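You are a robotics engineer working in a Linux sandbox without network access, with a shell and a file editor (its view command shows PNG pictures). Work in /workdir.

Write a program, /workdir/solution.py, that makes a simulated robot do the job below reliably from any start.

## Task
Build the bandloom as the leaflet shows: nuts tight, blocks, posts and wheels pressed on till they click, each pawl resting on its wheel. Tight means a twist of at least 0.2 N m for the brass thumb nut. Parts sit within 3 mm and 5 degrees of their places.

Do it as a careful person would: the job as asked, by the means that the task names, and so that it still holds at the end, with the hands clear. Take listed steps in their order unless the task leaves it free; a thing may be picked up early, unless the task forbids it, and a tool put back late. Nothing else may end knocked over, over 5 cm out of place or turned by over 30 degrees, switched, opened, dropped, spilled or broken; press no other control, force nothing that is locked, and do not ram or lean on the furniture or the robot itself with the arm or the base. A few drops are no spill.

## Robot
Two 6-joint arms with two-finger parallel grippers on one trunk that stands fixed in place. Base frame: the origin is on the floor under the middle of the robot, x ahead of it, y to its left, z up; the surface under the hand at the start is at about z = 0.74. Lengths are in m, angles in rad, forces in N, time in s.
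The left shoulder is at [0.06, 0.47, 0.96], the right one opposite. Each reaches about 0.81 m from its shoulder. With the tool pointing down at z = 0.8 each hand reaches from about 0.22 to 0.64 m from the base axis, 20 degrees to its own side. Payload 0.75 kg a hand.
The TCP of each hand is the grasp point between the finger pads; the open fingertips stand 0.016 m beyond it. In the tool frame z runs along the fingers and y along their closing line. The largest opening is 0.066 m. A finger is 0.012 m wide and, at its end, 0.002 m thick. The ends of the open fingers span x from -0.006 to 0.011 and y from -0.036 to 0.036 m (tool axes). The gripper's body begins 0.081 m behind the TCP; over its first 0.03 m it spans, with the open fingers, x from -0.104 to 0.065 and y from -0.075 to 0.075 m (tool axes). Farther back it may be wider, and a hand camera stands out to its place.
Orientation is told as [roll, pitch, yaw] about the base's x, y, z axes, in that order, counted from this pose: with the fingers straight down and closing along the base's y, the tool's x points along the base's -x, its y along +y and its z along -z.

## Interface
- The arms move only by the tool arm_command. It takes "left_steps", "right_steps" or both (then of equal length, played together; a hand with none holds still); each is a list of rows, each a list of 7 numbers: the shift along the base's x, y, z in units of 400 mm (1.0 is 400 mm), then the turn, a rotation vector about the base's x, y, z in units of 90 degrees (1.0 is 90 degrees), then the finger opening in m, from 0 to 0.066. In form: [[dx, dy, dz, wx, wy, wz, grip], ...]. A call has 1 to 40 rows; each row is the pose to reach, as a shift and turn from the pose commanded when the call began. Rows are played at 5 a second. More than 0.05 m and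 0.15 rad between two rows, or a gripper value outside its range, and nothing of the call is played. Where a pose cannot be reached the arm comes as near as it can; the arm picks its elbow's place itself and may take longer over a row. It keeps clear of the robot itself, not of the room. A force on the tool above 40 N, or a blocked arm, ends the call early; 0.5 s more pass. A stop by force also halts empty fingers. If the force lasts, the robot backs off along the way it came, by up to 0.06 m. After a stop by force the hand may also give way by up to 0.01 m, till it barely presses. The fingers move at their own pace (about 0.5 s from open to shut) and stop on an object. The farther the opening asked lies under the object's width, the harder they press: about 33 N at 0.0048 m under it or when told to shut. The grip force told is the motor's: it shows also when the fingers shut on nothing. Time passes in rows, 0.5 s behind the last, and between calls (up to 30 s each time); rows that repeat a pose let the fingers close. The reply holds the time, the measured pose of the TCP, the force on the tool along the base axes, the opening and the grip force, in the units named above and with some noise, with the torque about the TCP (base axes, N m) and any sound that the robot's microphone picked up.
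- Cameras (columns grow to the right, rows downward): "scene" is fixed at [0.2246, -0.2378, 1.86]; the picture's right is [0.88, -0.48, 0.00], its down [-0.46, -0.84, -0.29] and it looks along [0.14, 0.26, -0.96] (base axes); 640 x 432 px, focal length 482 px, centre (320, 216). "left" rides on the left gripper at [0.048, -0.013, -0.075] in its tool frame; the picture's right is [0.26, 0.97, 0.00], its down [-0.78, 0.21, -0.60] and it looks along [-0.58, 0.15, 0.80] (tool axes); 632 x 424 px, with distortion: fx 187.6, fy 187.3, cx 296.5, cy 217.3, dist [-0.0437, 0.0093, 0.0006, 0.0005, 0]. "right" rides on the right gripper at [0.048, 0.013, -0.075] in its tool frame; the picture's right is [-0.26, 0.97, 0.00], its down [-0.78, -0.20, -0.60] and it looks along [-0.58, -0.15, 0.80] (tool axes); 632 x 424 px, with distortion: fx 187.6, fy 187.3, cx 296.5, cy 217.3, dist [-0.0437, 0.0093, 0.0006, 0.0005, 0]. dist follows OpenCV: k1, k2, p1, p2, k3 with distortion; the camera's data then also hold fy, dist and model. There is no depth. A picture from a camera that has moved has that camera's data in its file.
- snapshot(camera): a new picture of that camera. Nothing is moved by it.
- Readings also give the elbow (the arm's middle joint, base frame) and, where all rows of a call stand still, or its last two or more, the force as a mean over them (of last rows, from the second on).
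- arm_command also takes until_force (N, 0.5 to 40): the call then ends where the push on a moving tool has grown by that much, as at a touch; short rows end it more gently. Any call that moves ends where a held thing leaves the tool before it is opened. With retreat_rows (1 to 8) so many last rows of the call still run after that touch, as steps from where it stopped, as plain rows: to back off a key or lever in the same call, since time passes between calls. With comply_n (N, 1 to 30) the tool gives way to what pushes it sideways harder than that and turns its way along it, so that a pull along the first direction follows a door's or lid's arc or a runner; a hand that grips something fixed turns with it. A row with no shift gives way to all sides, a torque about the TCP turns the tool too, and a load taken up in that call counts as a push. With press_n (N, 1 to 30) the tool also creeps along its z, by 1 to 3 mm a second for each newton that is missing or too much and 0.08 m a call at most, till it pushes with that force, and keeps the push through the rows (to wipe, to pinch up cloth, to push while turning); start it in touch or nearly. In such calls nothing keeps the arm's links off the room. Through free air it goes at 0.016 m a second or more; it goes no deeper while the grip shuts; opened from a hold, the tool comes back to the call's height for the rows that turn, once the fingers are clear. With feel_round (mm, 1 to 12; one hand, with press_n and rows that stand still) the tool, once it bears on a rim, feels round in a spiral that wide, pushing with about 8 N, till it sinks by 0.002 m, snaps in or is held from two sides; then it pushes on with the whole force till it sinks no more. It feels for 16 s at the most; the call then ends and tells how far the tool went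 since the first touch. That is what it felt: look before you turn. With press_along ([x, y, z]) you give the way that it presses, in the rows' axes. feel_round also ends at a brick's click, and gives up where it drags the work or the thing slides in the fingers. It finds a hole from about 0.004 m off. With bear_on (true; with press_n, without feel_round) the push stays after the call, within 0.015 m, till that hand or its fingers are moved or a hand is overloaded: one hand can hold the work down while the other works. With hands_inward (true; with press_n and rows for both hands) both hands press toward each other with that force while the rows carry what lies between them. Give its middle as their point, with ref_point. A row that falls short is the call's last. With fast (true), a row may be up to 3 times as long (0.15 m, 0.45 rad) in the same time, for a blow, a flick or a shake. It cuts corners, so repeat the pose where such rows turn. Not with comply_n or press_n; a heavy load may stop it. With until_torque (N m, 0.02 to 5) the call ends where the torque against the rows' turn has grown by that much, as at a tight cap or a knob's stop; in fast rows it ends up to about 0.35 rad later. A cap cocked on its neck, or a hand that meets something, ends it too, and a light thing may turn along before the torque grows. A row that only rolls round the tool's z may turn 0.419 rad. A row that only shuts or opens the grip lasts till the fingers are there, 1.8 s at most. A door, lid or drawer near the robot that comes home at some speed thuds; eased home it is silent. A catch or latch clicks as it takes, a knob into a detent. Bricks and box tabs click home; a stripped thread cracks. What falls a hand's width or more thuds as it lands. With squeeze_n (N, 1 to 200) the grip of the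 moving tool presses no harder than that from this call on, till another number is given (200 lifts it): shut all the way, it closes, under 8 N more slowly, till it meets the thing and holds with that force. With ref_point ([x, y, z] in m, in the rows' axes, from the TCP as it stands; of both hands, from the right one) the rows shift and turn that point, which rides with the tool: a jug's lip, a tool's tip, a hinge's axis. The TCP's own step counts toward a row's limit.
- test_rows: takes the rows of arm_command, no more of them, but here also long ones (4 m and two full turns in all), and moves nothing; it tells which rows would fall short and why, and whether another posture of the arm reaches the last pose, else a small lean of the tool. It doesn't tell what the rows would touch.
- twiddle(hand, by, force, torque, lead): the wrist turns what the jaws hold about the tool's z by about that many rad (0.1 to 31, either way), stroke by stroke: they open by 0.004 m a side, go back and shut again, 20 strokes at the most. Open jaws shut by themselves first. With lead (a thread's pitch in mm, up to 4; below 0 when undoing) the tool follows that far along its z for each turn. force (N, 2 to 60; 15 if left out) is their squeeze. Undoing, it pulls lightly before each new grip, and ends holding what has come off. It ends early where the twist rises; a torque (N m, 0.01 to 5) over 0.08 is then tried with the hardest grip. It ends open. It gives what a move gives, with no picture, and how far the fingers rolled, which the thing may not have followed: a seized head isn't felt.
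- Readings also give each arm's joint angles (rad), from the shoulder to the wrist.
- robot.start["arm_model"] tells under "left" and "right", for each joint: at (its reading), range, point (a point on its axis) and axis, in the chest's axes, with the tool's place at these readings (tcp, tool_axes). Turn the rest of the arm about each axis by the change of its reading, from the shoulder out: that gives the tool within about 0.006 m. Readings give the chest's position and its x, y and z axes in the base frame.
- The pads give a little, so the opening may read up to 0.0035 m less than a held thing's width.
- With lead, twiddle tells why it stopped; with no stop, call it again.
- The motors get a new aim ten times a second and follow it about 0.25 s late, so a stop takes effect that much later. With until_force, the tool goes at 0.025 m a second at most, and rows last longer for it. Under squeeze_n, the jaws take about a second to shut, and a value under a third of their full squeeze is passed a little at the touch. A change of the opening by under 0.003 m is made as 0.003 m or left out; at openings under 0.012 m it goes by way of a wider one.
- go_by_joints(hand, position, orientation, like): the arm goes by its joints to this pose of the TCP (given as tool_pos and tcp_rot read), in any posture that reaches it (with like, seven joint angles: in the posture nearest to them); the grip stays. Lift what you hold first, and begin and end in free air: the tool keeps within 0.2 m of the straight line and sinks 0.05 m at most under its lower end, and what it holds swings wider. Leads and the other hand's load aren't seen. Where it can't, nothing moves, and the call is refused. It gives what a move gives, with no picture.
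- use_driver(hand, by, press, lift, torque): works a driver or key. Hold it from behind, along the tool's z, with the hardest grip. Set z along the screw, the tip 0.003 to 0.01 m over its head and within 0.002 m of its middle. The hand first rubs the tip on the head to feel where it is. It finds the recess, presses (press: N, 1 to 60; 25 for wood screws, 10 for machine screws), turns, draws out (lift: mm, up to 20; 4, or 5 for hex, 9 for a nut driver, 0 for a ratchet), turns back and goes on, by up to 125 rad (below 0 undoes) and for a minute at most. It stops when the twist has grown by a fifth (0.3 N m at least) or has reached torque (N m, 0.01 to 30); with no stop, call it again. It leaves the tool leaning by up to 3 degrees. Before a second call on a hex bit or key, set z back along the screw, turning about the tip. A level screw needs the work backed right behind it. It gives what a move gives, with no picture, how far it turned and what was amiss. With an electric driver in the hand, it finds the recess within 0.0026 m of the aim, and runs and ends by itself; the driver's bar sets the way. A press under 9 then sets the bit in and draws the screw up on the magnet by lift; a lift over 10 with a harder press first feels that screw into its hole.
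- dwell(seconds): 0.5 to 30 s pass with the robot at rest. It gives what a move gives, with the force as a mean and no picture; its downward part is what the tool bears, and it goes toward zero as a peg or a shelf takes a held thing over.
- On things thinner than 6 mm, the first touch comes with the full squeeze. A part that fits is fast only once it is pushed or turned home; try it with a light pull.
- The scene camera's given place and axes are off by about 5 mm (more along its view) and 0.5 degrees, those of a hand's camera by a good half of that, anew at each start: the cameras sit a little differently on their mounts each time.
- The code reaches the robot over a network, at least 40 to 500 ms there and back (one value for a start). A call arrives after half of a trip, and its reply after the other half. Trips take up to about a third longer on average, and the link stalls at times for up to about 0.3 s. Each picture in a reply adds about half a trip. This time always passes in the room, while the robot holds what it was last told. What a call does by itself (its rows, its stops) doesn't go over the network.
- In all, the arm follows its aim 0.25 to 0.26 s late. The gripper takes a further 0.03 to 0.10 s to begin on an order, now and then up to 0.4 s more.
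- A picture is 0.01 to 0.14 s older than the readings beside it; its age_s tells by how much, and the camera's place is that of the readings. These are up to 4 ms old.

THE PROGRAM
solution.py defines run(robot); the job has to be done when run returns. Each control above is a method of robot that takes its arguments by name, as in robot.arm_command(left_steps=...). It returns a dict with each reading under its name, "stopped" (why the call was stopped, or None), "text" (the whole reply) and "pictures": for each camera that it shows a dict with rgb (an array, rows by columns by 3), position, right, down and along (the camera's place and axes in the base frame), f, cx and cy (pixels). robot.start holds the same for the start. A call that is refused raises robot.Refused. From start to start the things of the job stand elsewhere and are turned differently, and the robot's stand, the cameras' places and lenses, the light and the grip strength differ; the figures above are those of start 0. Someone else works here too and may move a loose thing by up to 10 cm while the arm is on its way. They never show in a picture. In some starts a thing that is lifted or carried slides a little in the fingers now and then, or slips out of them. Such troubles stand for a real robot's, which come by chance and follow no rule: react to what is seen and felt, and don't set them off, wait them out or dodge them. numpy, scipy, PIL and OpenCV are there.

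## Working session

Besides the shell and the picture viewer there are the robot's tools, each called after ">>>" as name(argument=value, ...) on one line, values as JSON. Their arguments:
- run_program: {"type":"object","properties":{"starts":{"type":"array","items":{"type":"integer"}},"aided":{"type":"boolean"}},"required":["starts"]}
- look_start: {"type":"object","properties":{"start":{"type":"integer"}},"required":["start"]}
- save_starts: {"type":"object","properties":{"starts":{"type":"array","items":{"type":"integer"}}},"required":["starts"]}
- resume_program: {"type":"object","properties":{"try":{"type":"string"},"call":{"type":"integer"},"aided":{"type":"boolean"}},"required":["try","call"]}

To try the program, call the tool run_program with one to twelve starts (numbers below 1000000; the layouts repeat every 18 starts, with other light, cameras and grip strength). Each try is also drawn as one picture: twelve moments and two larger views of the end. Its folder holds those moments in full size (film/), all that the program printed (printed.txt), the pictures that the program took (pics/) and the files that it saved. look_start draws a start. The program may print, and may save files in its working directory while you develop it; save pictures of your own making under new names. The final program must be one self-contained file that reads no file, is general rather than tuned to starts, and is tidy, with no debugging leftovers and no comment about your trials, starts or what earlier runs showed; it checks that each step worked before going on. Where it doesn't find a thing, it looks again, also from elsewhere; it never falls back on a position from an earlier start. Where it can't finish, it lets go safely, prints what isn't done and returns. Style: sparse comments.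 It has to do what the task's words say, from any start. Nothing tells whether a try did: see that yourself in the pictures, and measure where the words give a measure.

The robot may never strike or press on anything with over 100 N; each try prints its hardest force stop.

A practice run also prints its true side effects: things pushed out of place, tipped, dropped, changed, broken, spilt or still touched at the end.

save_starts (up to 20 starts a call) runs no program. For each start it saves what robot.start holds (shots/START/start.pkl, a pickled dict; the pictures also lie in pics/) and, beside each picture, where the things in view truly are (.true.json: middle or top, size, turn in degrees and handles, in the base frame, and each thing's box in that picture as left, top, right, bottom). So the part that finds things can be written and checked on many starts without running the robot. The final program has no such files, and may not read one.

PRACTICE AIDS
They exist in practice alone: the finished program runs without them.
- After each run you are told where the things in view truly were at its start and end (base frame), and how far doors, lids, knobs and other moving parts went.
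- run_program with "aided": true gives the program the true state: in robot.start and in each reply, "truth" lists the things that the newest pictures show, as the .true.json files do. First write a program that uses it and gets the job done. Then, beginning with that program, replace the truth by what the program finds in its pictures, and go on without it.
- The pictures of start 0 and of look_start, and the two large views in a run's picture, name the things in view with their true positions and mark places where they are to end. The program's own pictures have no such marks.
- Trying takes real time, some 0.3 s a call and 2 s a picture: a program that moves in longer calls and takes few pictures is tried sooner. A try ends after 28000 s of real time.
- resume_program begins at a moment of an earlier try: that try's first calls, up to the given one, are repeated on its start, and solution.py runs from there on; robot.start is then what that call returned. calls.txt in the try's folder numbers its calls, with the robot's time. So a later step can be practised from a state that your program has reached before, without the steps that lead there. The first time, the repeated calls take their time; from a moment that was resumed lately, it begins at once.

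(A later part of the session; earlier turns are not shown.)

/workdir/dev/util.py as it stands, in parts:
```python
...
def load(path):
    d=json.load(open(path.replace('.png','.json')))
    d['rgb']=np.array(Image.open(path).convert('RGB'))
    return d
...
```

View /workdir/runs/050_start70/film.png

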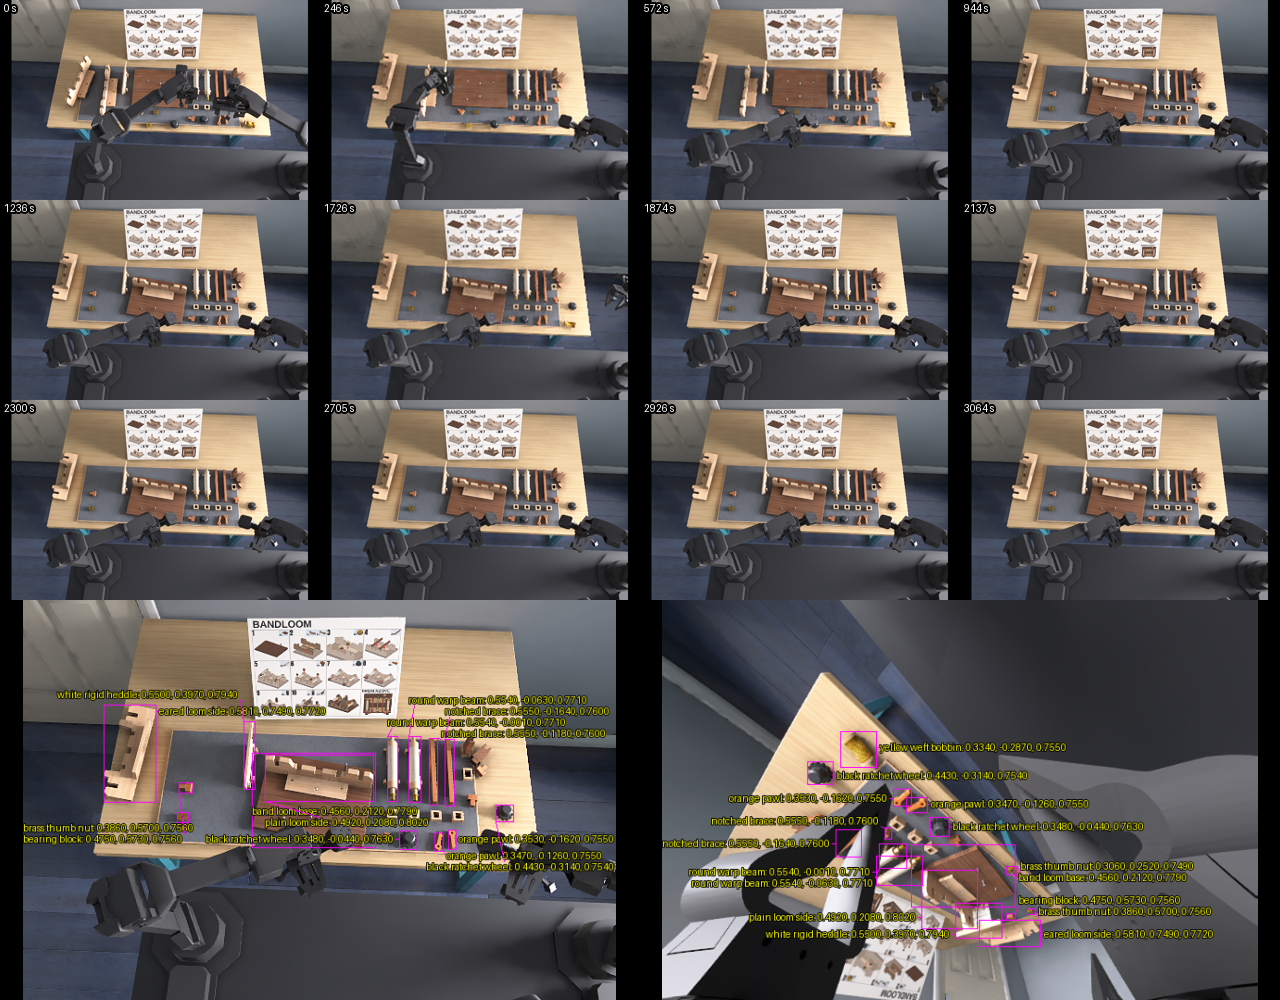

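```bash
cd /workdir; sed -n 1,30p runs/050_start70/trace.txt | cut -c1-200; ls runs/050_start70/film runs/050_start70/pics | head -40; cat src/b_parts.py | sed -n 1,200p | grep -n "EARED\|PLAIN\|class Kind" ; cat src/f_find.py
```

```text
[31] survey fits 0.60 0.62
[93]   orient 0.71 0.71 61 -0.1 0.1 0.1 0.7 -0.3 -0.1
[93]   orient 0.61 0.61 17 -3.1 2.7 -0.4 -3.2 0.5 5.7
[93]   orient 0.67 0.67 41 0.4 -1.9 -0.4 8.2 -0.7 2.2
[93]   orient 0.68 0.69 49 0.6 0.6 -0.5 -1.8 1.6 1.0
[93]   orient 0.66 0.66 18 1.5 0.9 0.9 -0.1 2.2 -3.4
[93]   orient 0.70 0.70 17 0.5 0.2 -0.3 -0.9 -1.2 -0.7
[93]   orient 0.64 0.65 22 2.3 1.2 -1.8 -3.5 12.9 1.7
[93]   orient 0.66 0.68 27 -0.8 1.0 0.0 -1.9 1.5 2.7
[93]   orient 0.69 0.69 29 -0.3 -0.5 0.8 0.8 -0.5 -1.5
[93]   orient 0.69 0.69 38 -0.4 -0.3 0.0 1.2 -2.6 0.5
[93]   orient 0.66 0.67 37 0.8 -0.5 -1.3 4.0 -4.7 2.6
[93]   orient 0.65 0.65 29 -1.2 -1.2 0.2 5.8 -4.9 0.1
[93]   orient 0.73 0.73 31 0.3 -0.6 -1.5 1.4 -1.9 2.7
[93]   orient 0.66 0.67 23 1.6 0.2 -1.9 4.5 7.0 0.9
[94] search []
[94] pla 30 ear - hed 33 bea 27,25 bra 37,30 pos 12,3 whe 14,-13 bob 8 blo 25,24,16,14 nut 39,16 paw 40,28
[94] == checkpoint 93 survey cpu 90
[95]   loom fit 0.68 0.67 0.9 0.2 -0.0 -0.0 0.1 0.2
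[95] lost post [ 0.6137 -0.2587  0.7542]
[105]   orient 0.63 0.64 15 -1.8 -0.7 -0.3 6.2 -6.9 -2.6
[105]   orient 0.71 0.71 27 0.1 -0.2 -0.4 3.2 3.2 0.6
[105]   orient 0.67 0.67 19 -0.8 -0.1 0.5 2.1 -0.6 -1.1
[105]   orient 0.75 0.75 38 0.2 0.2 -0.5 2.8 3.0 1.3
[106]   near 0.65 0.65 -1 -0 0 -21 28 8
[106] refind post 0.02 [(array([ 0.6131, -0.259 ,  0.754 ]), np.float64(0.64), np.float64(0.17)), (array([ 0.6131, -0.2591,  0.7541]), np.float64(0.65), 1.0)]
[106] lost wheel [0.4572 0.7743 0.758 ]
[116]   orient 0.03 0.03 1 0.6 -0.2 -0.1 -0.0 -0.9 5.8
[116]   orient 0.64 0.65 24 -0.3 0.3 1.3 -0.3 1.2 1.5
[116]   orient 0.65 0.67 20 2.1 0.1 3.1 3.9 7.4 1.6
runs/050_start70/film:
00_0s.png
01_246s.png
02_572s.png
03_944s.png
04_1236s.png
05_1726s.png
06_1874s.png
07_2137s.png
08_2300s.png
09_2705s.png
10_2926s.png
11_3064s.png

runs/050_start70/pics:
000_left.json
000_left.png
000_right.json
000_right.png
000_scene.json
000_scene.png
003_scene.json
003_scene.png
006_left.json
006_left.png
009_left.json
009_left.png
011_left.json
011_left.png
015_left.json
015_left.png
019_left.json
019_left.png
022_left.json
022_left.png
026_right.json
026_right.png
029_right.json
029_right.png
033_right.json
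87:class Kind:
118:PLAIN = Kind('plain side', side_shape(False), 1, ups=SIDE_UPS, pinches=SIDE_PINCHES, mass=0.2, centre=(0, 8, 25))
119:EARED = Kind('eared side', side_shape(True), 1, ups=SIDE_UPS, pinches=SIDE_PINCHES, mass=0.2, centre=(0, 8, 26))
147:SIDES = PLAIN, EARED
148:KINDS = [BASE, PLAIN, EARED, HEDDLE, BEAM, BRACE, POST, WHEEL, BOBBIN, BLOCK, NUT, PAWL]
160:LOOKS = {PLAIN: (2, 0.15, 0.65), EARED: (2, 0.15, 0.65), HEDDLE: (2, 0, 0.5), BEAM: (2, 0, 0.65), BRACE: (2, 0.4, 0.95), POST: (2, 0.4, 0.88),


# ---------------------------------------------------------------- finding parts

CELL, LAYER = 0.003, 0.007


def level_at(things, xy):
    """The height of the table, the mat, the base or a flange on it at these places."""
    xy = np.asarray(xy)[..., :2]
    z = np.full(xy.shape[:-1], TABLE)
    for t in things:
        flange = t.kind in SIDES and not t.in_hand and t.T[2, 2] > 0.999 and t.T[2, 3] > MAT + 0.01
        if flange or t.kind in (SHEET, PLATE, BASE):
            p, (lo, hi) = (xy - t.T[:2, 3]) @ t.T[:2, :2], FLANGE if flange else (t.shape.lo[:2], t.shape.hi[:2])
            z = np.where(((p > lo) & (p < hi)).all(-1), np.maximum(t.T[2, 3] + 0.0096 * flange, z), z)
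    return z


def overlap(a, b):
    """How deep two things reach into one another."""
    apart = norm(apply(a.T, a.shape.middle) - apply(b.T, b.shape.middle)) - a.shape.radius - b.shape.radius
    if apart > 0:
        return -apart
    a, b = sorted((a, b), key=lambda t: t.shape.radius)
    P = np.r_[a.shape.skin(0.004), [h.mean(0) for h in a.shape.hulls]]
    return -b.shape.distance(apply(inv(b.T) @ a.T, P)).min()


def best_views(views, thing, things, count):
    """The views that show the thing largest and clearest, with weights."""
    P = thing.shape.skin(thing.shape.radius / 2)
    P = apply(thing.T, P[::len(P) // 12 + 1] * 0.7 + thing.kind.centre * 0.3)
    rays = [P - v.T[:3, 3] for v in views]
    worth = np.array([np.minimum(v.f[0] / np.linalg.norm(ray, axis=1), 1300) * (unit(ray) @ v.T[:3, 2] > 0.4) * (0.5 - unit(ray)[:, 2]) * v.open_to(P)
                      for v, ray in zip(views, rays)])
    order = np.argsort(-worth.mean(1))[:2 * count]
    worth = np.array([worth[i] * views[i].open_to(P, in_front(views[i], thing, things)) for i in order])
    worth = worth.mean(1) * (worth > 0).mean(1)
    keep = [i for i in np.argsort(-worth)[:count] if worth[i] > 0]
    return [views[order[i]] for i in keep], worth[keep] / (worth[keep].sum() + 1e-9)


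@functools.cache
def attitudes(kind, leaning, spacing):
    """Poses in which the kind lies on the level 0 with its centre over the origin: firmly, or in any way."""
    ups = list(kind.ups if leaning else kind.ups[:max(kind.stands, 1)])
    for tilt in (0.33, 0.66) if leaning else ():
        for up, a in itertools.product(kind.ups, np.arange(0, 2 * PI, 0.35 / tilt)):
            u = swing(EZ, up) @ expm([tilt * np.cos(a), tilt * np.sin(a), 0]) @ EZ
            if (kind.same[:, :3, :3] @ u @ np.transpose(ups)).max() < np.cos(0.25):
                ups.append(u)
    poses = []
    for u in ups:
        span = 2 * PI / np.sum(kind.same[:, :3, :3] @ u @ u > 0.9999)
        yaws = np.linspace(0, span, int(span * kind.shape.radius / spacing) + 1 if span > 1 else 1, endpoint=False)
        poses.append(kind.resting(u, yaws, np.zeros((len(yaws), 2)), 0.0))
    return np.concatenate(poses)


def rate(thing, views, things):
    """Notes how well the pictures bear out the thing's edges, from 0 to 1."""
    total, count = 0.0, 0.0
    for v in views:
        e = Edges(v, thing.shape, thing.T, in_front(v, thing, things), not thing.in_hand)
        if len(e) > 2:
            good = e.match(*e.place(thing.T)[1:3], 1.3)[2]
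            total, count = total + good @ (1 + e.outline) / 2, count + np.sum(1 + e.outline) / 2
    thing.fit = total / (count + 8)
    return thing.fit


def orient(view, marks, scenery):
    """Fits a view that may be a centimetre off to the marks. Returns how well it fits; a long edge counts little more than a short one."""
    def samples():
        edges = [(t, Edges(view, t.shape, t.T, in_front(view, t, scenery))) for t in marks]
        return [(e, *e.place(t.T)[:3], (1 + e.outline) / (np.bincount(e.line)[e.line] + 15)) for t, e in edges if len(e) > 2]

    start, shifts, options, shift = view.T, grid(*[np.arange(-5, 6) * 0.0025] * 3), [], np.zeros(3)
    scores = np.zeros(len(shifts))
    for _, P, _, n, w in samples():
        bins = np.round(np.arctan2(n[::3, 1], n[::3, 0]) * 12 / PI).astype(int) % 12
        scores += view.edge_map(3)[bins, view.cells(view.project(P[::3] - shifts[:, None]))] @ w[::3]
    for _ in range(4):
        view.T = moved(start, shift)
        adjust([(view, t) for t in marks], [[view]], spread((0.003, 0.01)), (4, 3, 2.5, 2, 1.5, 1.2), scenery)
        good, total = np.sum([(e.match(uv, n, 1.3)[2] @ w, w.sum()) for e, _, uv, n, w in samples()] + [(0, 1)], 0)
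        options.append((good / total - (3 + 20 / total) * norm((view.T - start)[:3, 3]), view.T))
        scores[np.linalg.norm(shifts - shift, axis=1) < 0.004] = -np.inf
        shift = shifts[np.argmax(scores)]
    fit, view.T = max(options, key=lambda option: option[0])
    log('say', '  orient %.2f %.2f %.0f' % (options[0][0], fit, total), mm(diff(view.T, start)))  #dbg
    return fit


def fitted(thing, T, views, things, prior, sigmas=(3, 2.5, 2, 2, 1.5, 1.2), shape=None):
    """A copy of the thing, fitted to the views from the pose T on."""
    trial, things = copy.copy(thing), [t for t in things if t is not thing]
    trial.T, trial.shape = T, shape or thing.shape
    adjust([(v, trial) for v in views], [[trial]], prior, sigmas, things)
    rate(trial, views, things)
    return trial


def fittest(things):
    return max(things, key=lambda t: t.fit)


def lengthwise(thing, views, things):
    """A long thing's pose, shifted along it to where its ends and notches fit best."""
    def score(T):
        total = 0.0
        for v, screen in zip(views, screens):
            e = Edges(v, thing.shape, T, screen, not thing.in_hand)
            if len(e) > 2:
                _, uv, n, G = e.place(T)
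                total += (e.match(uv, n, 1.3)[2] - 0.35) @ (np.minimum(0.002 * abs(G @ T[:3, k]), 1) * (1 + e.outline) / 2)
        return total

    k, steps = np.argmax(thing.shape.hi - thing.shape.lo), np.arange(-9, 10) * 0.0015
    poses, screens = moved(thing.T, np.outer(steps, thing.T[:3, k])), [in_front(v, thing, things) for v in views]
    scores = np.array([score(T) for T in poses]) - (0.8 + 100 * abs(steps)) * (steps != 0)
    log('say', '  lengthwise', mm(steps[np.argmax(scores)]), '%.1f %.1f' % (scores[9], scores.max()))  #dbg
    return poses[np.argmax(scores)]


def sharpen(thing, views, things, prior):
    """Fits a toothed part anew, with its teeth."""
    for _ in range(2 if thing.kind.fine else 0):
        best = fittest(fitted(thing, T, views, things, prior, (3, 2.5, 2, 1.5, 1.2, 1), thing.kind.fine) for T in thing.T @ PHASES)
        thing.T, thing.fit = thing.kind.nearest(best.T, thing.T), best.fit


def refine(thing, views, things):
    found = fitted(thing, thing.T, views, things, spread((0.004, min(0.2, 0.008 / thing.shape.radius))))
    thing.T, thing.fit = found.T, found.fit
    return thing


def alike(kind, A, B, tolerance):
    return abs(apply(kind.nearest(A, B), kind.shape.corners) - apply(B, kind.shape.corners)).max() < tolerance


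def seek(kind, poses, shifts, views, things, tries=4, worth=lambda thing: thing.fit):
    """The best fitting thing among these poses, all near one place, and shifts of them."""
    views, weights = best_views(views, Thing(kind, poses[0]), things, 5)
    if not views:
        return None
    scores = sum(w * edge_scores(v, kind.shape, poses, shifts, 2, 40 + int(250 * kind.shape.radius)) for v, w in zip(views, weights))
    tried, found = [], []
    for i in np.argsort(-scores.max(1))[:12 * tries]:
        T = moved(poses[i], shifts[np.argmax(scores[i])])
        if len(found) < tries and not any(alike(kind, T, U, 0.006) for U in tried):
            found.append(refine(Thing(kind, T), views, things))
            tried += [T, found[-1].T]
    return max(found, key=worth)


def seek_near(thing, views, things, marks, least):
    """A list with the thing in it, if the views show it shifted or tilted a little, a pawl swung round, or a nut overturned."""
    def worth(found):
        return found.fit - doubts(found, views, things)

    kind, rng = thing.kind, np.random.default_rng(0)
    x = rng.normal(0, np.repeat([0.007 + kind.shape.radius / 8, min(0.25, 0.015 / kind.shape.radius)], 3), (2500, 6))
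    x[:, 5] *= 8 if kind is PAWL else 1
    x *= rng.random(x.shape) < np.linspace(0, 0.7, len(x))[:, None]
    poses = thing.T @ nudged(np.eye(4), np.r_[x[:1], x[x.any(1)]])
    if kind is NUT:
        poses = np.r_[poses, poses @ turn(EX, PI)]
    found = seek(kind, poses, box_of(0.003, 0.003, (-0.003, 0, 0.003)), views, things, 8, worth)
    if found:
        prior = spread(*[(0.0015, 0.006)] * len(views), (0.003, 0.003 / kind.shape.radius))
        adjust(list(itertools.product(views, marks + [found])), [[v] for v in views] + [[found]], prior, (3, 2.5, 2, 1.5, 1.2, 1), things + [found])
        rate(found, best_views(views, found, things, 5)[0], things)
    log('say', '  near', found and '%.2f %.2f' % (found.fit, worth(found)), found and mm(diff(found.T, thing.T), 0))  #dbg
    return [found] if found and worth(found) > least else []


def box_of(reach, step, heights=(0,)):
    across = np.arange(-reach, reach + step / 2, step)
    return grid(across, across, heights)


def rested(kind, T, things):
    """The pose near T in which the thing lies lowest on the table, the mat and the base."""
    centre, P = apply(T, kind.centre), apply(T, kind.shape.skin(kind.shape.radius / 8))
    P = P[P[:, 2] < P[:, 2].min() + 0.02]
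    A = np.c_[np.ones(len(P)), (P - centre)[:, 1], (centre - P)[:, 0]]
    rise, a, b = linprog((1, 0, 0), -A, P[:, 2] - level_at(things, P), bounds=[(None, None)] + [(-0.3, 0.3)] * 2).x
    return nudged(pose(p=centre), np.array([0, 0, rise, a, b, 0])) @ pose(p=-centre) @ T


def grey_of(view, things):
    """The mat's tones in this view, or as its camera last saw them."""
    mat, eye = things[0], view.arm or view
    P = apply(mat.T, grid(np.arange(-8, 9), np.arange(-21, 22), [0]) * 0.02)
    P = P[view.open_to(P, [t.solid for t in things[1:]]) & (unit(P - view.T[:3, 3]) @ view.T[:3, 2] > 0.4)]
    if len(P) > 20:
        eye.grey = np.median(tones(sample(view.rgb, view.project(P))), 0)
    return getattr(eye, 'grey', np.array([0, 0, 4.7]))


def colours(tone):
    """Two maps from tones that are relative to the mat's: red less yellow, and black."""
    warmth, green, light = np.moveaxis(tone, -1, 0)
    rose = green - 0.36 * warmth
    red = np.minimum(rose / 0.09 + 2.8 * (warmth - 0.45).clip(0), (warmth + 0.5 * light - 0.17) / 0.28)
    yellow = np.minimum(-rose / 0.09 - 0.35, (warmth - 0.33) / 0.22)
    return np.dstack([red.clip(0, 1) - yellow.clip(0, 1), (-light - warmth.clip(0)).clip(-1, 1)])


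class Relief:
    """What the views agree on at each height over a part of the table: level edges (two layers), redness and darkness."""

    def __init__(self, views, things, lo, hi, top=0.09):
        self.lo, self.things = np.array(lo), things
        self.size = X, Y = (np.ceil((hi - self.lo) / (4 * CELL)) * 4).astype(int)
        ground = np.float32(grid(np.arange(X), np.arange(Y), [0]) * CELL + np.r_[lo, 0]).reshape(X, Y, 3)
        level = np.float32(level_at(things, ground))
        ground = cv2.resize(ground, (Y // 4, X // 4), interpolation=cv2.INTER_AREA)
        sums = np.zeros((int(top / LAYER) + 1, 5, X, Y), np.float32)
        for v in views:
            picture = cv2.GaussianBlur(v.rgb.astype(np.float32), (0, 0), 0.8)
            hues, picture = colours(tones(picture) - grey_of(v, things)), np.sqrt(picture + 12) * 16
            for k, layer in enumerate(sums):
                ground[..., 2] = MAT + k * LAYER
                ray, (uv, flow) = ground - v.T[:3, 3], v.flow(ground.astype(float))
                far = np.linalg.norm(ray, axis=-1)
                w = v.open_to(ground.reshape(-1, 3)).reshape(far.shape) * (ray @ v.T[:3, 2] > 0.4 * far)
                w = w * np.minimum(v.f[0] / far, 900) * (ray[..., 2] / far) ** 2
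                uv, flow, w = (cv2.resize(np.float32(x), (Y, X)) for x in (uv, flow[..., 2, :], w))
                uv += flow * (level - np.float32(MAT))[..., None]
                seen, hue = (cv2.remap(np.float32(x), uv, None, cv2.INTER_LINEAR) for x in (picture, hues))
                gx, gy = cv2.Sobel(seen, -1, 0, 1, scale=1 / 8), cv2.Sobel(seen, -1, 1, 0, scale=1 / 8)
                a, b, c = (cv2.transform(x, np.full((1, 3), 1 / 3)) for x in (gx * gx, gy * gy, gx * gy))
                s = w * strength(0.6 * np.sqrt(a + b)) / (a + b + 1e-6)
                layer += [(b - a) * s, -2 * c * s, w * hue[..., 0], w * hue[..., 1], w]
        self.maps = sums[:, :4] / (sums[:, 4:] + 100)
        for layer in self.maps:
            layer[:2] = [cv2.GaussianBlur(x, (0, 0), 0.6) - cv2.blur(x, (13, 13)) for x in layer[:2]]
        for t in things:
            self.erase(t)

    def cells(self, P):
        return np.round(np.c_[P[:, :2] - self.lo, P[:, 2] - level_at(self.things, P)] / (CELL, CELL, LAYER)).astype(int)

    def erase(self, thing):
        """Takes a known thing's edges and colour out of the maps."""
        c = (self.cells(apply(thing.T, thing.shape.P))[:, None] + grid(*[(-1, 0, 1)] * 3)).reshape(-1, 3)
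        x, y, z = c[((c >= 0) & (c < np.r_[self.size, len(self.maps)])).all(1)].T
        self.maps[z, :2, x, y] *= 0.2
        if thing.kind in KINDS + [LEAFLET]:
            mask = np.zeros(self.size, np.uint8)
            for hull in thing.shape.hulls:
                cv2.fillConvexPoly(mask, cv2.convexHull(np.int32(self.cells(apply(thing.T, hull))[:, 1::-1])), 1)
            self.maps[:max(z, default=0) + 2, 0 if thing.kind is LEAFLET else 2:] *= 1 - cv2.dilate(mask, np.ones((3, 3)))

    def taps(self, kind, T, tint=1):
        """Where the maps should show the kind at the pose T: rows of x, y, height, map and weight."""
        s, (colour, weight, _) = kind.shape, LOOKS[kind]
        P, t = apply(T, s.P), s.T @ T[:3, :3].T
        total = np.cumsum(s.length * s.exposed * (abs(t[:, 2]) < 0.4) * np.where(np.maximum(s.N1 @ T[2, :3], s.N2 @ T[2, :3]) > 0.3, 1, 0.3))
        n = 24 + int(300 * s.radius)
        i = np.searchsorted(total, (np.arange(n) + 0.5) / n * total[-1])
        rows = [np.c_[P[i], np.full(n, k), w / n] for k, w in enumerate((t[i, 0] ** 2 - t[i, 1] ** 2, 2 * t[i, 0] * t[i, 1]))]
        Q = apply(T, s.skin(min(0.004, s.radius / 6)))
        Q = Q[np.argsort(-Q[:, 2])]
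        spot, first = np.unique(np.round(Q[:, :2] / CELL), axis=0, return_index=True)
        around = (spot[:, None] + 2 * np.array([(1, 0), (-1, 0), (0, 1), (0, -1)])).reshape(-1, 2)
        around = around[~np.isin(around @ (1000, 1), spot @ (1000, 1))]
        for R, w in ((Q[first] * (1, 1, 0.8), tint * weight), (np.c_[around * CELL, np.full(len(around), 0.005)], -0.5 * tint * weight)):
            R = R[np.linspace(0, len(R) - 1, n).astype(int)]
            rows.append(np.c_[R, np.full(n, colour), np.full(n, w / n)])
        return np.concatenate(rows)

    def support(self, thing):
        """How well the maps bear the thing out."""
        origin = thing.centre * (1, 1, 0) + level_at(self.things, thing.centre) * EZ
        rows = self.taps(thing.kind, moved(thing.T, -origin))
        x, y, z = np.round((rows[:, :3] + np.r_[origin[:2] - self.lo, 0]) / (CELL, CELL, LAYER)).astype(int).clip(0, np.r_[self.size, len(self.maps)] - 1).T
        return self.maps[z, rows[:, 3].astype(int), x, y] @ rows[:, 4]

    def places(self, kind, count, tint=1):
        """The poses of firm rest at which the maps show the kind best."""
        poses, (X, Y), n = attitudes(kind, False, 0.007), self.size, int(1.3 * kind.shape.radius / CELL) + 4
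        maps = np.pad(self.maps, ((0, 0), (0, 0), (n, n), (n, n)))
        best, which = np.full((X, Y), -1, np.float32), np.zeros((X, Y), int)
        for k, T in enumerate(poses):
            score, rows = np.zeros((X, Y), np.float32), self.taps(kind, T, tint)
            for (x, y, z, m), w in zip(np.round(rows[:, :4] / (CELL, CELL, LAYER, 1)).astype(int), rows[:, 4]):
                score = cv2.scaleAdd(maps[min(z, len(maps) - 1), m, n + x:n + x + X, n + y:n + y + Y], w, score)
            which[score > best], best = k, np.maximum(best, score)
        for _ in range(count):
            i, j = best_of(best)
            xy = self.lo + CELL * np.array([i, j])
            yield moved(poses[which[i, j]], np.r_[xy, level_at(self.things, xy)]), best[i, j]
            best[max(i - 4, 0):i + 5, max(j - 4, 0):j + 5] = -1


def variants(kind, T, things, leaning):
    """Poses and shifts to try for a thing that lies about at T."""
    centre = apply(T, kind.centre)
    if kind.shape.radius < 0.06:
        poses = moved(attitudes(kind, leaning, 0.005), centre * (1, 1, 0) + level_at(things, centre) * EZ)
        return poses, box_of(0.007, 0.0035, (-0.006, 0, 0.005, 0.01) if leaning else (-0.005, 0, 0.005))
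    middle = pose(p=apply(T, kind.shape.middle))
    turns = turn(EZ, grid((0, PI) if len(kind.same) == 1 else (0,), (0, -0.025, 0.025)).sum(1))
    poses = [rested(kind, U, things) for U in middle @ turns @ inv(middle) @ T]
    rolls = expm(np.multiply.outer((0, -0.07, 0.07) + (-0.15, 0.15) * leaning, T[:3, 0]))
    poses = np.concatenate([pose(rolls @ U[:3, :3], U[:3, 3]) for U in poses])
    return poses, grid(np.arange(-3, 4) * 0.004, np.arange(-4, 5) * 0.003, (-0.004, 0, 0.004)) @ turn(EZ, heading(T[:3, 0]))[:3, :3].T


def strain(thing, things):
    """How far the thing floats, or reaches into others."""
    P = apply(thing.T, thing.shape.skin(max(0.004, thing.shape.radius / 12)))
    depths = [overlap(thing, t) + 0.01 * (t.kind is thing.kind and norm(t.centre - thing.centre) < 0.008) for t in things if t is not thing and t.kind is not SHEET]
    return abs(max([(level_at(things, P) - P[:, 2]).max()] + depths))


def doubts(thing, views, things):
    """What speaks against the thing: its strain, and edges of its neighbours that it would hide but the views show."""
    others, back, good = [t for t in things if t is not thing], inv(thing.T), np.zeros(0)
    near = [t for t in others if thing.kind is not HEDDLE and t.kind is not SHEET and overlap(thing, t) > -0.01]
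    for t, v in itertools.product(near, near and best_views(views, thing, others, 5)[0]):
        e = Edges(v, t.shape, t.T, in_front(v, t, others))
        if len(e) > 2:
            P, uv, n, _ = e.place(t.T)
            good = np.r_[good, e.match(uv, n, 1.3)[2][thing.shape.hides(apply(back, P), apply(back, v.T[:3, 3]), -0.001)]]
    return max(good.sum() / (len(good) + 10) - 0.3, 0) + 30 * max(strain(thing, things) - 0.0025, 0)


def find(kinds, views, things, lo, hi, doubt=0.3, duds=()):
    """Adds to the things those of these kinds that they lack, as far as the views show them between two corners.

    duds are places where a find has come to nothing before.
    """
    def lacking(kind):
        return kind.count - sum(t.kind is kind for t in things)

    def judge(thing):
        clash = max(overlap(thing, t) for t in things if t.kind in KINDS) > 0.0035
        clash += 0.1 * sum(norm(thing.centre - p) < 0.012 for p in duds)
        thing.merit = thing.fit + relief.support(thing) - doubts(thing, views, things) - clash - LOOKS[thing.kind][2]
        log('option', thing.kind.name, thing.T, thing.fit, relief.support(thing), thing.merit)  #dbg
        return thing

    def accept(least):
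        while options and max(t.merit for t in options) > least:
            thing = max(options, key=lambda t: t.merit)
            options.remove(thing)
            if lacking(thing.kind) > 0 and judge(thing).merit > least:
                things.append(thing)
                relief.erase(thing)

    relief, tried = Relief(views, things, lo, hi), set()
    holders = [(kind, (things[0].T @ T).reshape(-1, 4, 4)) for kind in kinds for T in HOLDERS.get(kind, ()) if lacking(kind) > 0]
    options = [seek(kind, T, box_of(0.003 * (1 + 4 * (kind.shape.radius > 0.06)), 0.003), views, things, len(T))
               for kind, T in holders if ((lo < T[0, :2, 3]) & (hi > T[0, :2, 3])).all()]
    options = [judge(t) for t in options if t]
    accept(0)
    for leaning, extra, tint, least in ((False, 2, 1, 0.1), (True, 2, 1, 0), (True, 5, 1, -0.1), (True, 5, 0.15, -0.3))[:2 + 2 * (doubt > 0)]:
        for group in ((HEDDLE, BEAM, BRACE, PLAIN, EARED), (WHEEL, NUT, BOBBIN), (POST, BLOCK, PAWL)):
            for kind in (k for k in group if k in kinds and lacking(k) > 0):
                for T, _ in relief.places(kind, lacking(kind) + extra * (1 + kind.round), tint):
                    key = (kind, leaning) + tuple(T.round(4).ravel())
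                    thing = key not in tried and seek(kind, *variants(kind, T, things, leaning), views, things, 2 + leaning)
                    tried.add(key)
                    if thing and kind in SIDES:
                        thing = fittest(refine(Thing(side, thing.T), best_views(views, thing, things, 6)[0], things) for side in SIDES)
                    options += [judge(thing)] if thing else []
            accept(max(least, -doubt))
```

```bash
cd /workdir; python - <<'EOF'
from PIL import Image
import glob
r='runs/050_start70/'
fs=sorted(glob.glob(r+'pics/*_scene.png'))[:4]
print(fs)
ims=[Image.open(f) for f in fs]
W=Image.new('RGB',(1280,864))
for i,im in enumerate(ims): W.paste(im,(640*(i%2),432*(i//2)))
W.save('/tmp/a.png')
EOF
sed -n 85,175p src/b_parts.py
```

```text
['runs/050_start70/pics/000_scene.png', 'runs/050_start70/pics/003_scene.png', 'runs/050_start70/pics/122_scene.png', 'runs/050_start70/pics/123_scene.png']


class Kind:
    """A sort of part: its shape, the turns that leave it the same, how it can lie, and where it can be pinched.

    ups are its own directions that point up at rest, the first `stands` of them firmly.
    A pinch is a point, the closing line and the width. A toothed part has a round shape and a fine one.
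    """

    def __init__(self, name, shape, count=0, same=ROUND[:1], ups=(EZ,), stands=1, pinches=(), mass=0.01, centre=None, fine=None):
        self.name, self.shape, self.fine, self.count, self.same, self.mass = name, shape.done(), fine, count, same, mass
        self.ups, self.stands = unit(ups), stands
        self.pinches = [(np.array(p) * MM, axis, w * MM) for p, axis, w in pinches]
        self.centre = self.shape.middle if centre is None else np.array(centre) * MM
        self.round = len(same) >= len(ROUND)

    def resting(self, up, yaw, xy, level):
        """Poses with the centre over xy and the lowest point on the level."""
        R = expm(np.multiply.outer(yaw, EZ)) @ swing(up, EZ)
        z = level - (self.shape.corners @ up).min() + self.centre @ up
        return pose(R, np.concatenate([xy, np.broadcast_to(z, np.shape(xy)[:-1])[..., None]], -1) - R @ self.centre)

    def nearest(self, T, other):
        """The same placing as T, turned by a symmetry so that it is most like the other pose."""
        options = T @ self.same
        T = options[np.argmax((options[:, :3, :3] * other[:3, :3]).sum((1, 2)))]
        return pose(swing(other[:3, 2], T[:3, 2]) @ other[:3, :3], T[:3, 3]) if self.round else T


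SIDE_PINCHES = ([((x, 0, z), EY, 13.4) for x, z in ((0, 26), (-26, 36), (26, 36))] + [((x, 44, 4.8), EZ, 9.6) for x in (-22, 22)]
                + [((x, 0, 24.9), EZ, 49.8) for x in (-26, 26)])
SIDE_UPS = [EZ, EY, (0, -0.78, -0.62)]
BASE = Kind('base', base_shape(), 1, mass=0.55, centre=(0, 0, -6.6))
PLAIN = Kind('plain side', side_shape(False), 1, ups=SIDE_UPS, pinches=SIDE_PINCHES, mass=0.2, centre=(0, 8, 25))
EARED = Kind('eared side', side_shape(True), 1, ups=SIDE_UPS, pinches=SIDE_PINCHES, mass=0.2, centre=(0, 8, 26))
BRACE = Kind('brace', Shape().prism(mirrored([(74.1, 0), (74.1, 9.8), (89.8, 9.8), (89.8, 0), (99, 0), (99, 21.9)]), -5.7, 5.7, UPRIGHT),
             2, HALF_TURN, [EZ, EY, -EZ], 2, mass=0.03,
             pinches=[((x, 0, 11), axis, w) for x in (-50, -24, 0, 24, 50) for axis, w in ((EY, 11.4), (EZ, 21.9))])
BEAM = Kind('beam', Shape().lathe([(5, -93.4), (6, -92.4), (6, -72.9), (13.2, -72.9), (14.2, -71.9), (14.2, 71.9), (13.2, 72.9), (6, 72.9),
                                   (6, 90), (8.9, 90), (8.9, 92.5), (5.9, 92.5), (5.9, 106.1), (4.9, 107.1)]),
            2, ROUND, [EX], 0, [((0, 0, z), EY, 28.4) for z in (-40, -18, 4, 26, 48)], 0.07, (0, 0, 4))
BLOCK = Kind('block', Shape(1.5).box(-13.7, 13.7, -6.7, 6.7, 0, 14.5).box(-5.9, 5.9, -6.8, 6.8, -17.3, 0),
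             4, HALF_TURN, [EY, -EZ, EZ, (0.91, 0, 0.41), EX], 2, centre=(0, 0, 1.8),
             pinches=[((0, 0, 7.2), EX, 27.4), ((0, 0, 7.2), EY, 13.4), ((0, 0, -9), EX, 11.8), ((0, 0, -9), EY, 13.6), ((0, 0, -1.4), EZ, 31.8)])
POST = Kind('post', Shape(1.5).prism(mirrored([(15.9, 0), (11.9, 63.4), (4.9, 63.4), (4.9, 49.4)]), -7.9, 7.9, UPRIGHT)
            .box(-9.8, 9.8, -6.7, 6.7, -11.7, 0), 2, HALF_TURN, [EY, (1, 0, 0.063), EZ, -EZ], 2, mass=0.02, centre=(0, 0, 23),
            pinches=[((0, 0, z), axis, w) for z in (9, 24, 40, 55) for axis, w in ((EX, 31.8 - 0.126 * z), (EY, 15.8))])
PAWL = Kind('pawl', pawl_shape(), 2, ups=[EZ, -EZ, EY, (-0.2, -1, 0)], stands=2, centre=(11, -1, 0),
            pinches=[((19, -1.4, 0), unit((0.07, 1, 0)), 8.4), ((0, 0, 0), EY, 17.2), ((2, 0, 0), EZ, 12), ((26, -1.8, 0), EZ, 12),
                     ((16.5, -1, 0), EX, 50.3)])
WHEEL = Kind('wheel', knob_shape().lathe([(22, 0), (22, 8)]), 2, ROUND, [EZ, -EZ, (0.94, 0, -0.33)], 2, mass=0.03, centre=(0, 0, 11),
             pinches=[((0, 0, 18), EY, 30.8), ((0, 0, 4), EY, 46), ((4, 0, 14), EZ, 28)],
             fine=toothed(knob_shape(), [(20.35, -2.77), (23.9, -1.93), (23.6, 2.31), (20.3, 3.0)], 12, 0, 8))
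NUT = Kind('nut', bored([(7.4, -7), (7.4, -1.3), (12.7, -1.3), (12.7, 7)], 7), 2, ROUND, [EZ, -EZ, EX], 2, mass=0.04, centre=(0, 0, 1),
           pinches=[((0, 0, 2.3), EY, 25), ((3, 0, 0), EZ, 14)],
           fine=toothed(bored([(7.4, -7), (7.4, -1.4)], 7), [(12.04, -2.1), (13.3, 0), (12.04, 2.1)], 16, -1.4, 7))
BOBBIN = Kind('bobbin', bored([(16, -27.5), (16, -22.3), (13.7, -22.3), (13.7, 22.3), (16, 22.3), (16, 27.5)], 27.5),
              1, np.r_[ROUND, turn(EX, PI) @ ROUND], [EZ, EX], mass=0.02,
              pinches=[((0, 0, 0), EY, 27.4), ((0, 0, 10), EY, 27.4), ((0, 0, 24), EY, 32), ((2, 0, 0), EZ, 55)])
HEDDLE = Kind('heddle', Shape().box(-100, 100, -3.6, 3.6, 0, 15.9).box(-60.7, 60.7, -3.6, 3.6, -66.2, -54.7)
              .block((-57, 57), (-2, 2), (-54.7, 0)), 1, HALF_TURN, [EY], 0, mass=0.04, centre=(0, 0, -18),
              pinches=[((x, 0, 8), EY, 7.2) for x in (-28, 0, 28)] + [((x, 0, 8), EZ, 15.9) for x in (-72, 72)])
SIDES = PLAIN, EARED
KINDS = [BASE, PLAIN, EARED, HEDDLE, BEAM, BRACE, POST, WHEEL, BOBBIN, BLOCK, NUT, PAWL]

SHEET = Kind('mat', mat_shape())
LEAFLET = Kind('leaflet', Shape(4).box(-150.5, 150.5, -205.5, 205.5, -3, 0), ups=[(0.866, 0, 0.5)])
PLATE = Kind('plate', plate_shape())
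CRADLE, STAND = Kind('cradle', holder_shape((-50, 50), 5, 15, 21, 22)), Kind('stand', holder_shape((-45, 45), 5, 4.5, 12, 20))
FITTINGS = ([(Kind('socket', holder_shape((0,), a, b - 5.7, b, h).block((-a, 5.7 - a), (-b, b), (0, h)).block((a - 5.7, a), (-b, b), (0, h))),
              at_mm(x, y)) for x, y, a, b, h in SOCKETS] + [(CRADLE, at_mm(71, y)) for y in (-193.7, -255.7)] + [(STAND, at_mm(60.7, 205.7))])
HOLDERS = {BLOCK: [at_mm(x, y, h) @ turn(EZ, PI / 2) for x, y, _, _, h in SOCKETS[:4]], POST: [at_mm(x, y, h) for x, y, _, _, h in SOCKETS[4:]],
           BEAM: [T @ at_mm(z=21.3) @ turn(EY, -PI / 2) for kind, T in FITTINGS if kind is CRADLE],
           HEDDLE: [FITTINGS[-1][1] @ turn(EX, np.arange(-2, 3) * 0.06) @ at_mm(z=69)]}
# For each kind: the colour map that shows it, that map's weight, and the merit from which a find is beyond doubt.
LOOKS = {PLAIN: (2, 0.15, 0.65), EARED: (2, 0.15, 0.65), HEDDLE: (2, 0, 0.5), BEAM: (2, 0, 0.65), BRACE: (2, 0.4, 0.95), POST: (2, 0.4, 0.88),
         BLOCK: (2, 0.4, 0.92), PAWL: (2, 0.4, 0.92), NUT: (2, -0.4, 0.85), BOBBIN: (2, -0.4, 0.72), WHEEL: (3, 0.15, 0.63)}


# ---------------------------------------------------------------- the hand

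def finger_shape(sign):
    """One finger in the tool's frame, with its pad at y = 0; its edges are the lines on its inner face."""
    def arc(x, y, z, r, a):
        return np.c_[x + r * np.cos(a), y - 0.1 * r * np.sin(a), z + r * np.sin(a)].tolist()

    rim = [(18.7, 5.8, -37.1), (9.1, -0.3, 15.5), (-1.2, -0.1, 16.1), (-24, 6.1, -49.5)]
    window = [(17, 7.5, -55.4), (-16.7, 6.85, -55.6), (2.5, 1.7, -1.8), (10.4, 6.2, -43.1), (16.7, 7, -49.7)]
    back = [(8.6, 1.7, 16.5), (19.5, 25, -37.5)]
    bulge = arc(19.2, 7.2, -50, 8.3, np.linspace(-1, 0.9, 8))
    holes = [arc(x, 7.6 + 0.02 * x, -61.9, 1.1, np.arange(9) * PI / 4) for x in (-11.1, 0.5, 12.3)]
```

View /tmp/a.png

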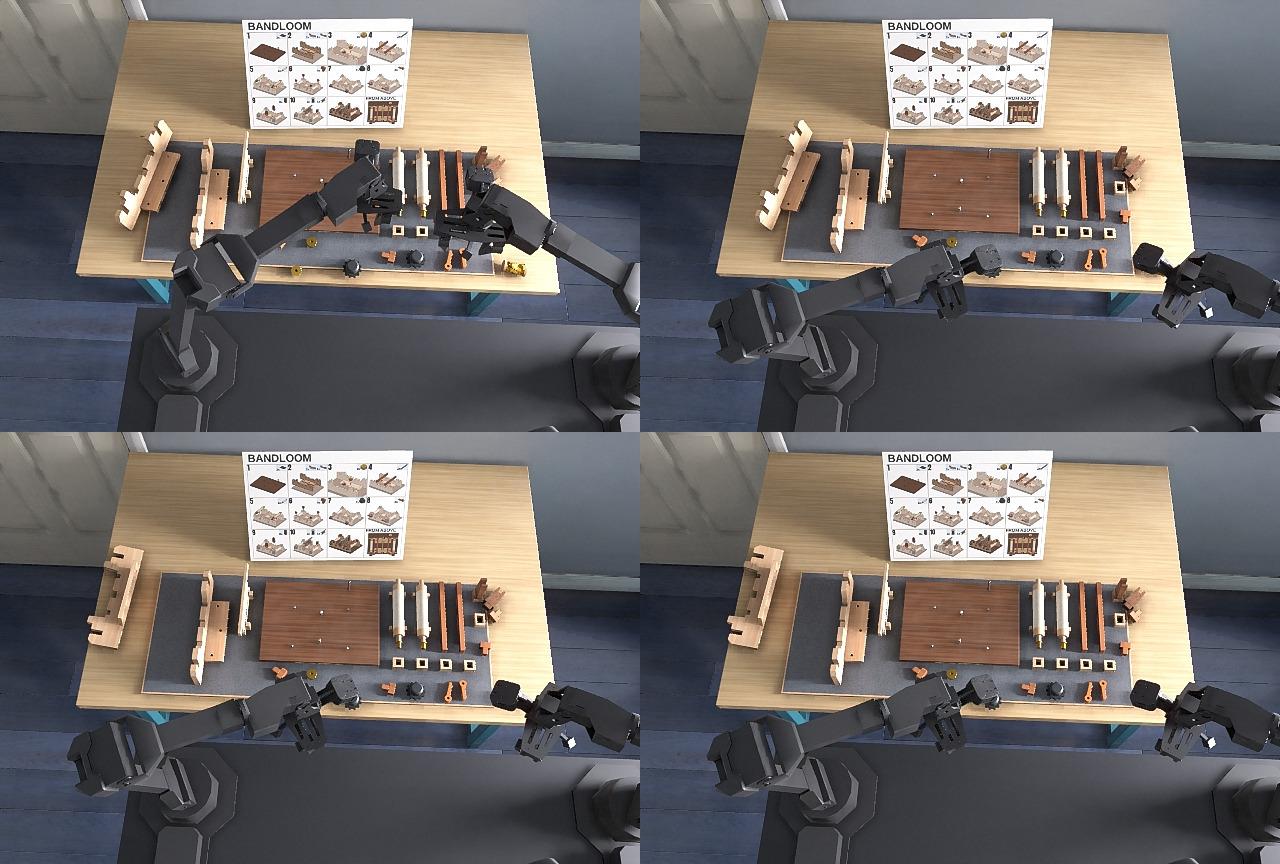

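```bash
cd /workdir; python - <<'EOF'
from PIL import Image, ImageDraw
import glob,json
r='runs/050_start70/'
fs=[f for f in sorted(glob.glob(r+'pics/*_left.png')) if int(f.split('/')[-1][:3])<122 and len(f.split('/')[-1].split('_')[0])==3]
print(len(fs))
W=Image.new('RGB',(1600,268*5))
for i,f in enumerate(fs[:20]):
    im=Image.open(f).resize((400,268));j=json.load(open(f[:-3]+'json'))
    ImageDraw.Draw(im).text((3,3),f.split('/')[-1]+' '+str([round(x,2) for x in j.get('position',[])]),fill='yellow')
    W.paste(im,(400*(i%4),268*(i//4)))
W.save('/tmp/a.png')
EOF
head -c 1500 runs/050_start70/calls.txt; echo; grep -n ">>" runs/050_start70/trace.txt | head
```

```text
20
1 1.8 s go_by_joints
2 3.6 s go_by_joints
3 3.8 s snapshot
4 9.1 s arm_command
5 9.2 s snapshot
6 18.2 s arm_command
7 18.4 s snapshot
8 23.1 s arm_command
9 23.3 s snapshot
10 28.6 s arm_command
11 28.8 s snapshot
12 37.7 s arm_command
13 38.9 s arm_command
14 39.1 s snapshot
15 44.0 s arm_command
16 44.2 s snapshot
17 49.5 s arm_command
18 53.5 s arm_command
19 53.7 s snapshot
20 58.8 s arm_command
21 59.0 s snapshot
22 67.9 s arm_command
23 69.8 s arm_command
24 70.0 s snapshot
25 73.5 s arm_command
26 73.7 s snapshot
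27 78.9 s arm_command
28 79.1 s snapshot
29 84.2 s arm_command
30 84.4 s snapshot
31 92.3 s arm_command
32 106.8 s arm_command
33 107.0 s snapshot
34 113.7 s arm_command
35 113.9 s snapshot
36 120.6 s arm_command
37 120.8 s snapshot
38 129.7 s arm_command
39 132.4 s arm_command
40 132.6 s snapshot
41 141.5 s arm_command
42 143.2 s arm_command
43 143.4 s snapshot
44 146.8 s arm_command
45 147.0 s snapshot
46 154.5 s arm_command
47 154.7 s snapshot
48 159.4 s arm_command
49 159.7 s snapshot
50 165.0 s arm_command
51 172.3 s arm_command
52 172.4 s snapshot
53 181.3 s arm_command
54 182.4 s arm_command
55 182.6 s snapshot
56 190.2 s arm_command
57 190.3 s snapshot
58 198.1 s arm_command
59 198.2 s snapshot
60 201.9 s arm_command
61 202.1 s snapshot
62 208.3 s arm_command
63 245.6 s arm_command
64 245.8 s snapshot
65 249.5 s arm_command
66 249.7 s snapshot
67 257.0 s arm_command
68 257.2 s snapshot
69 262.7 s arm_command
70 262.9 s snapshot
71 267.0 s arm_command
```

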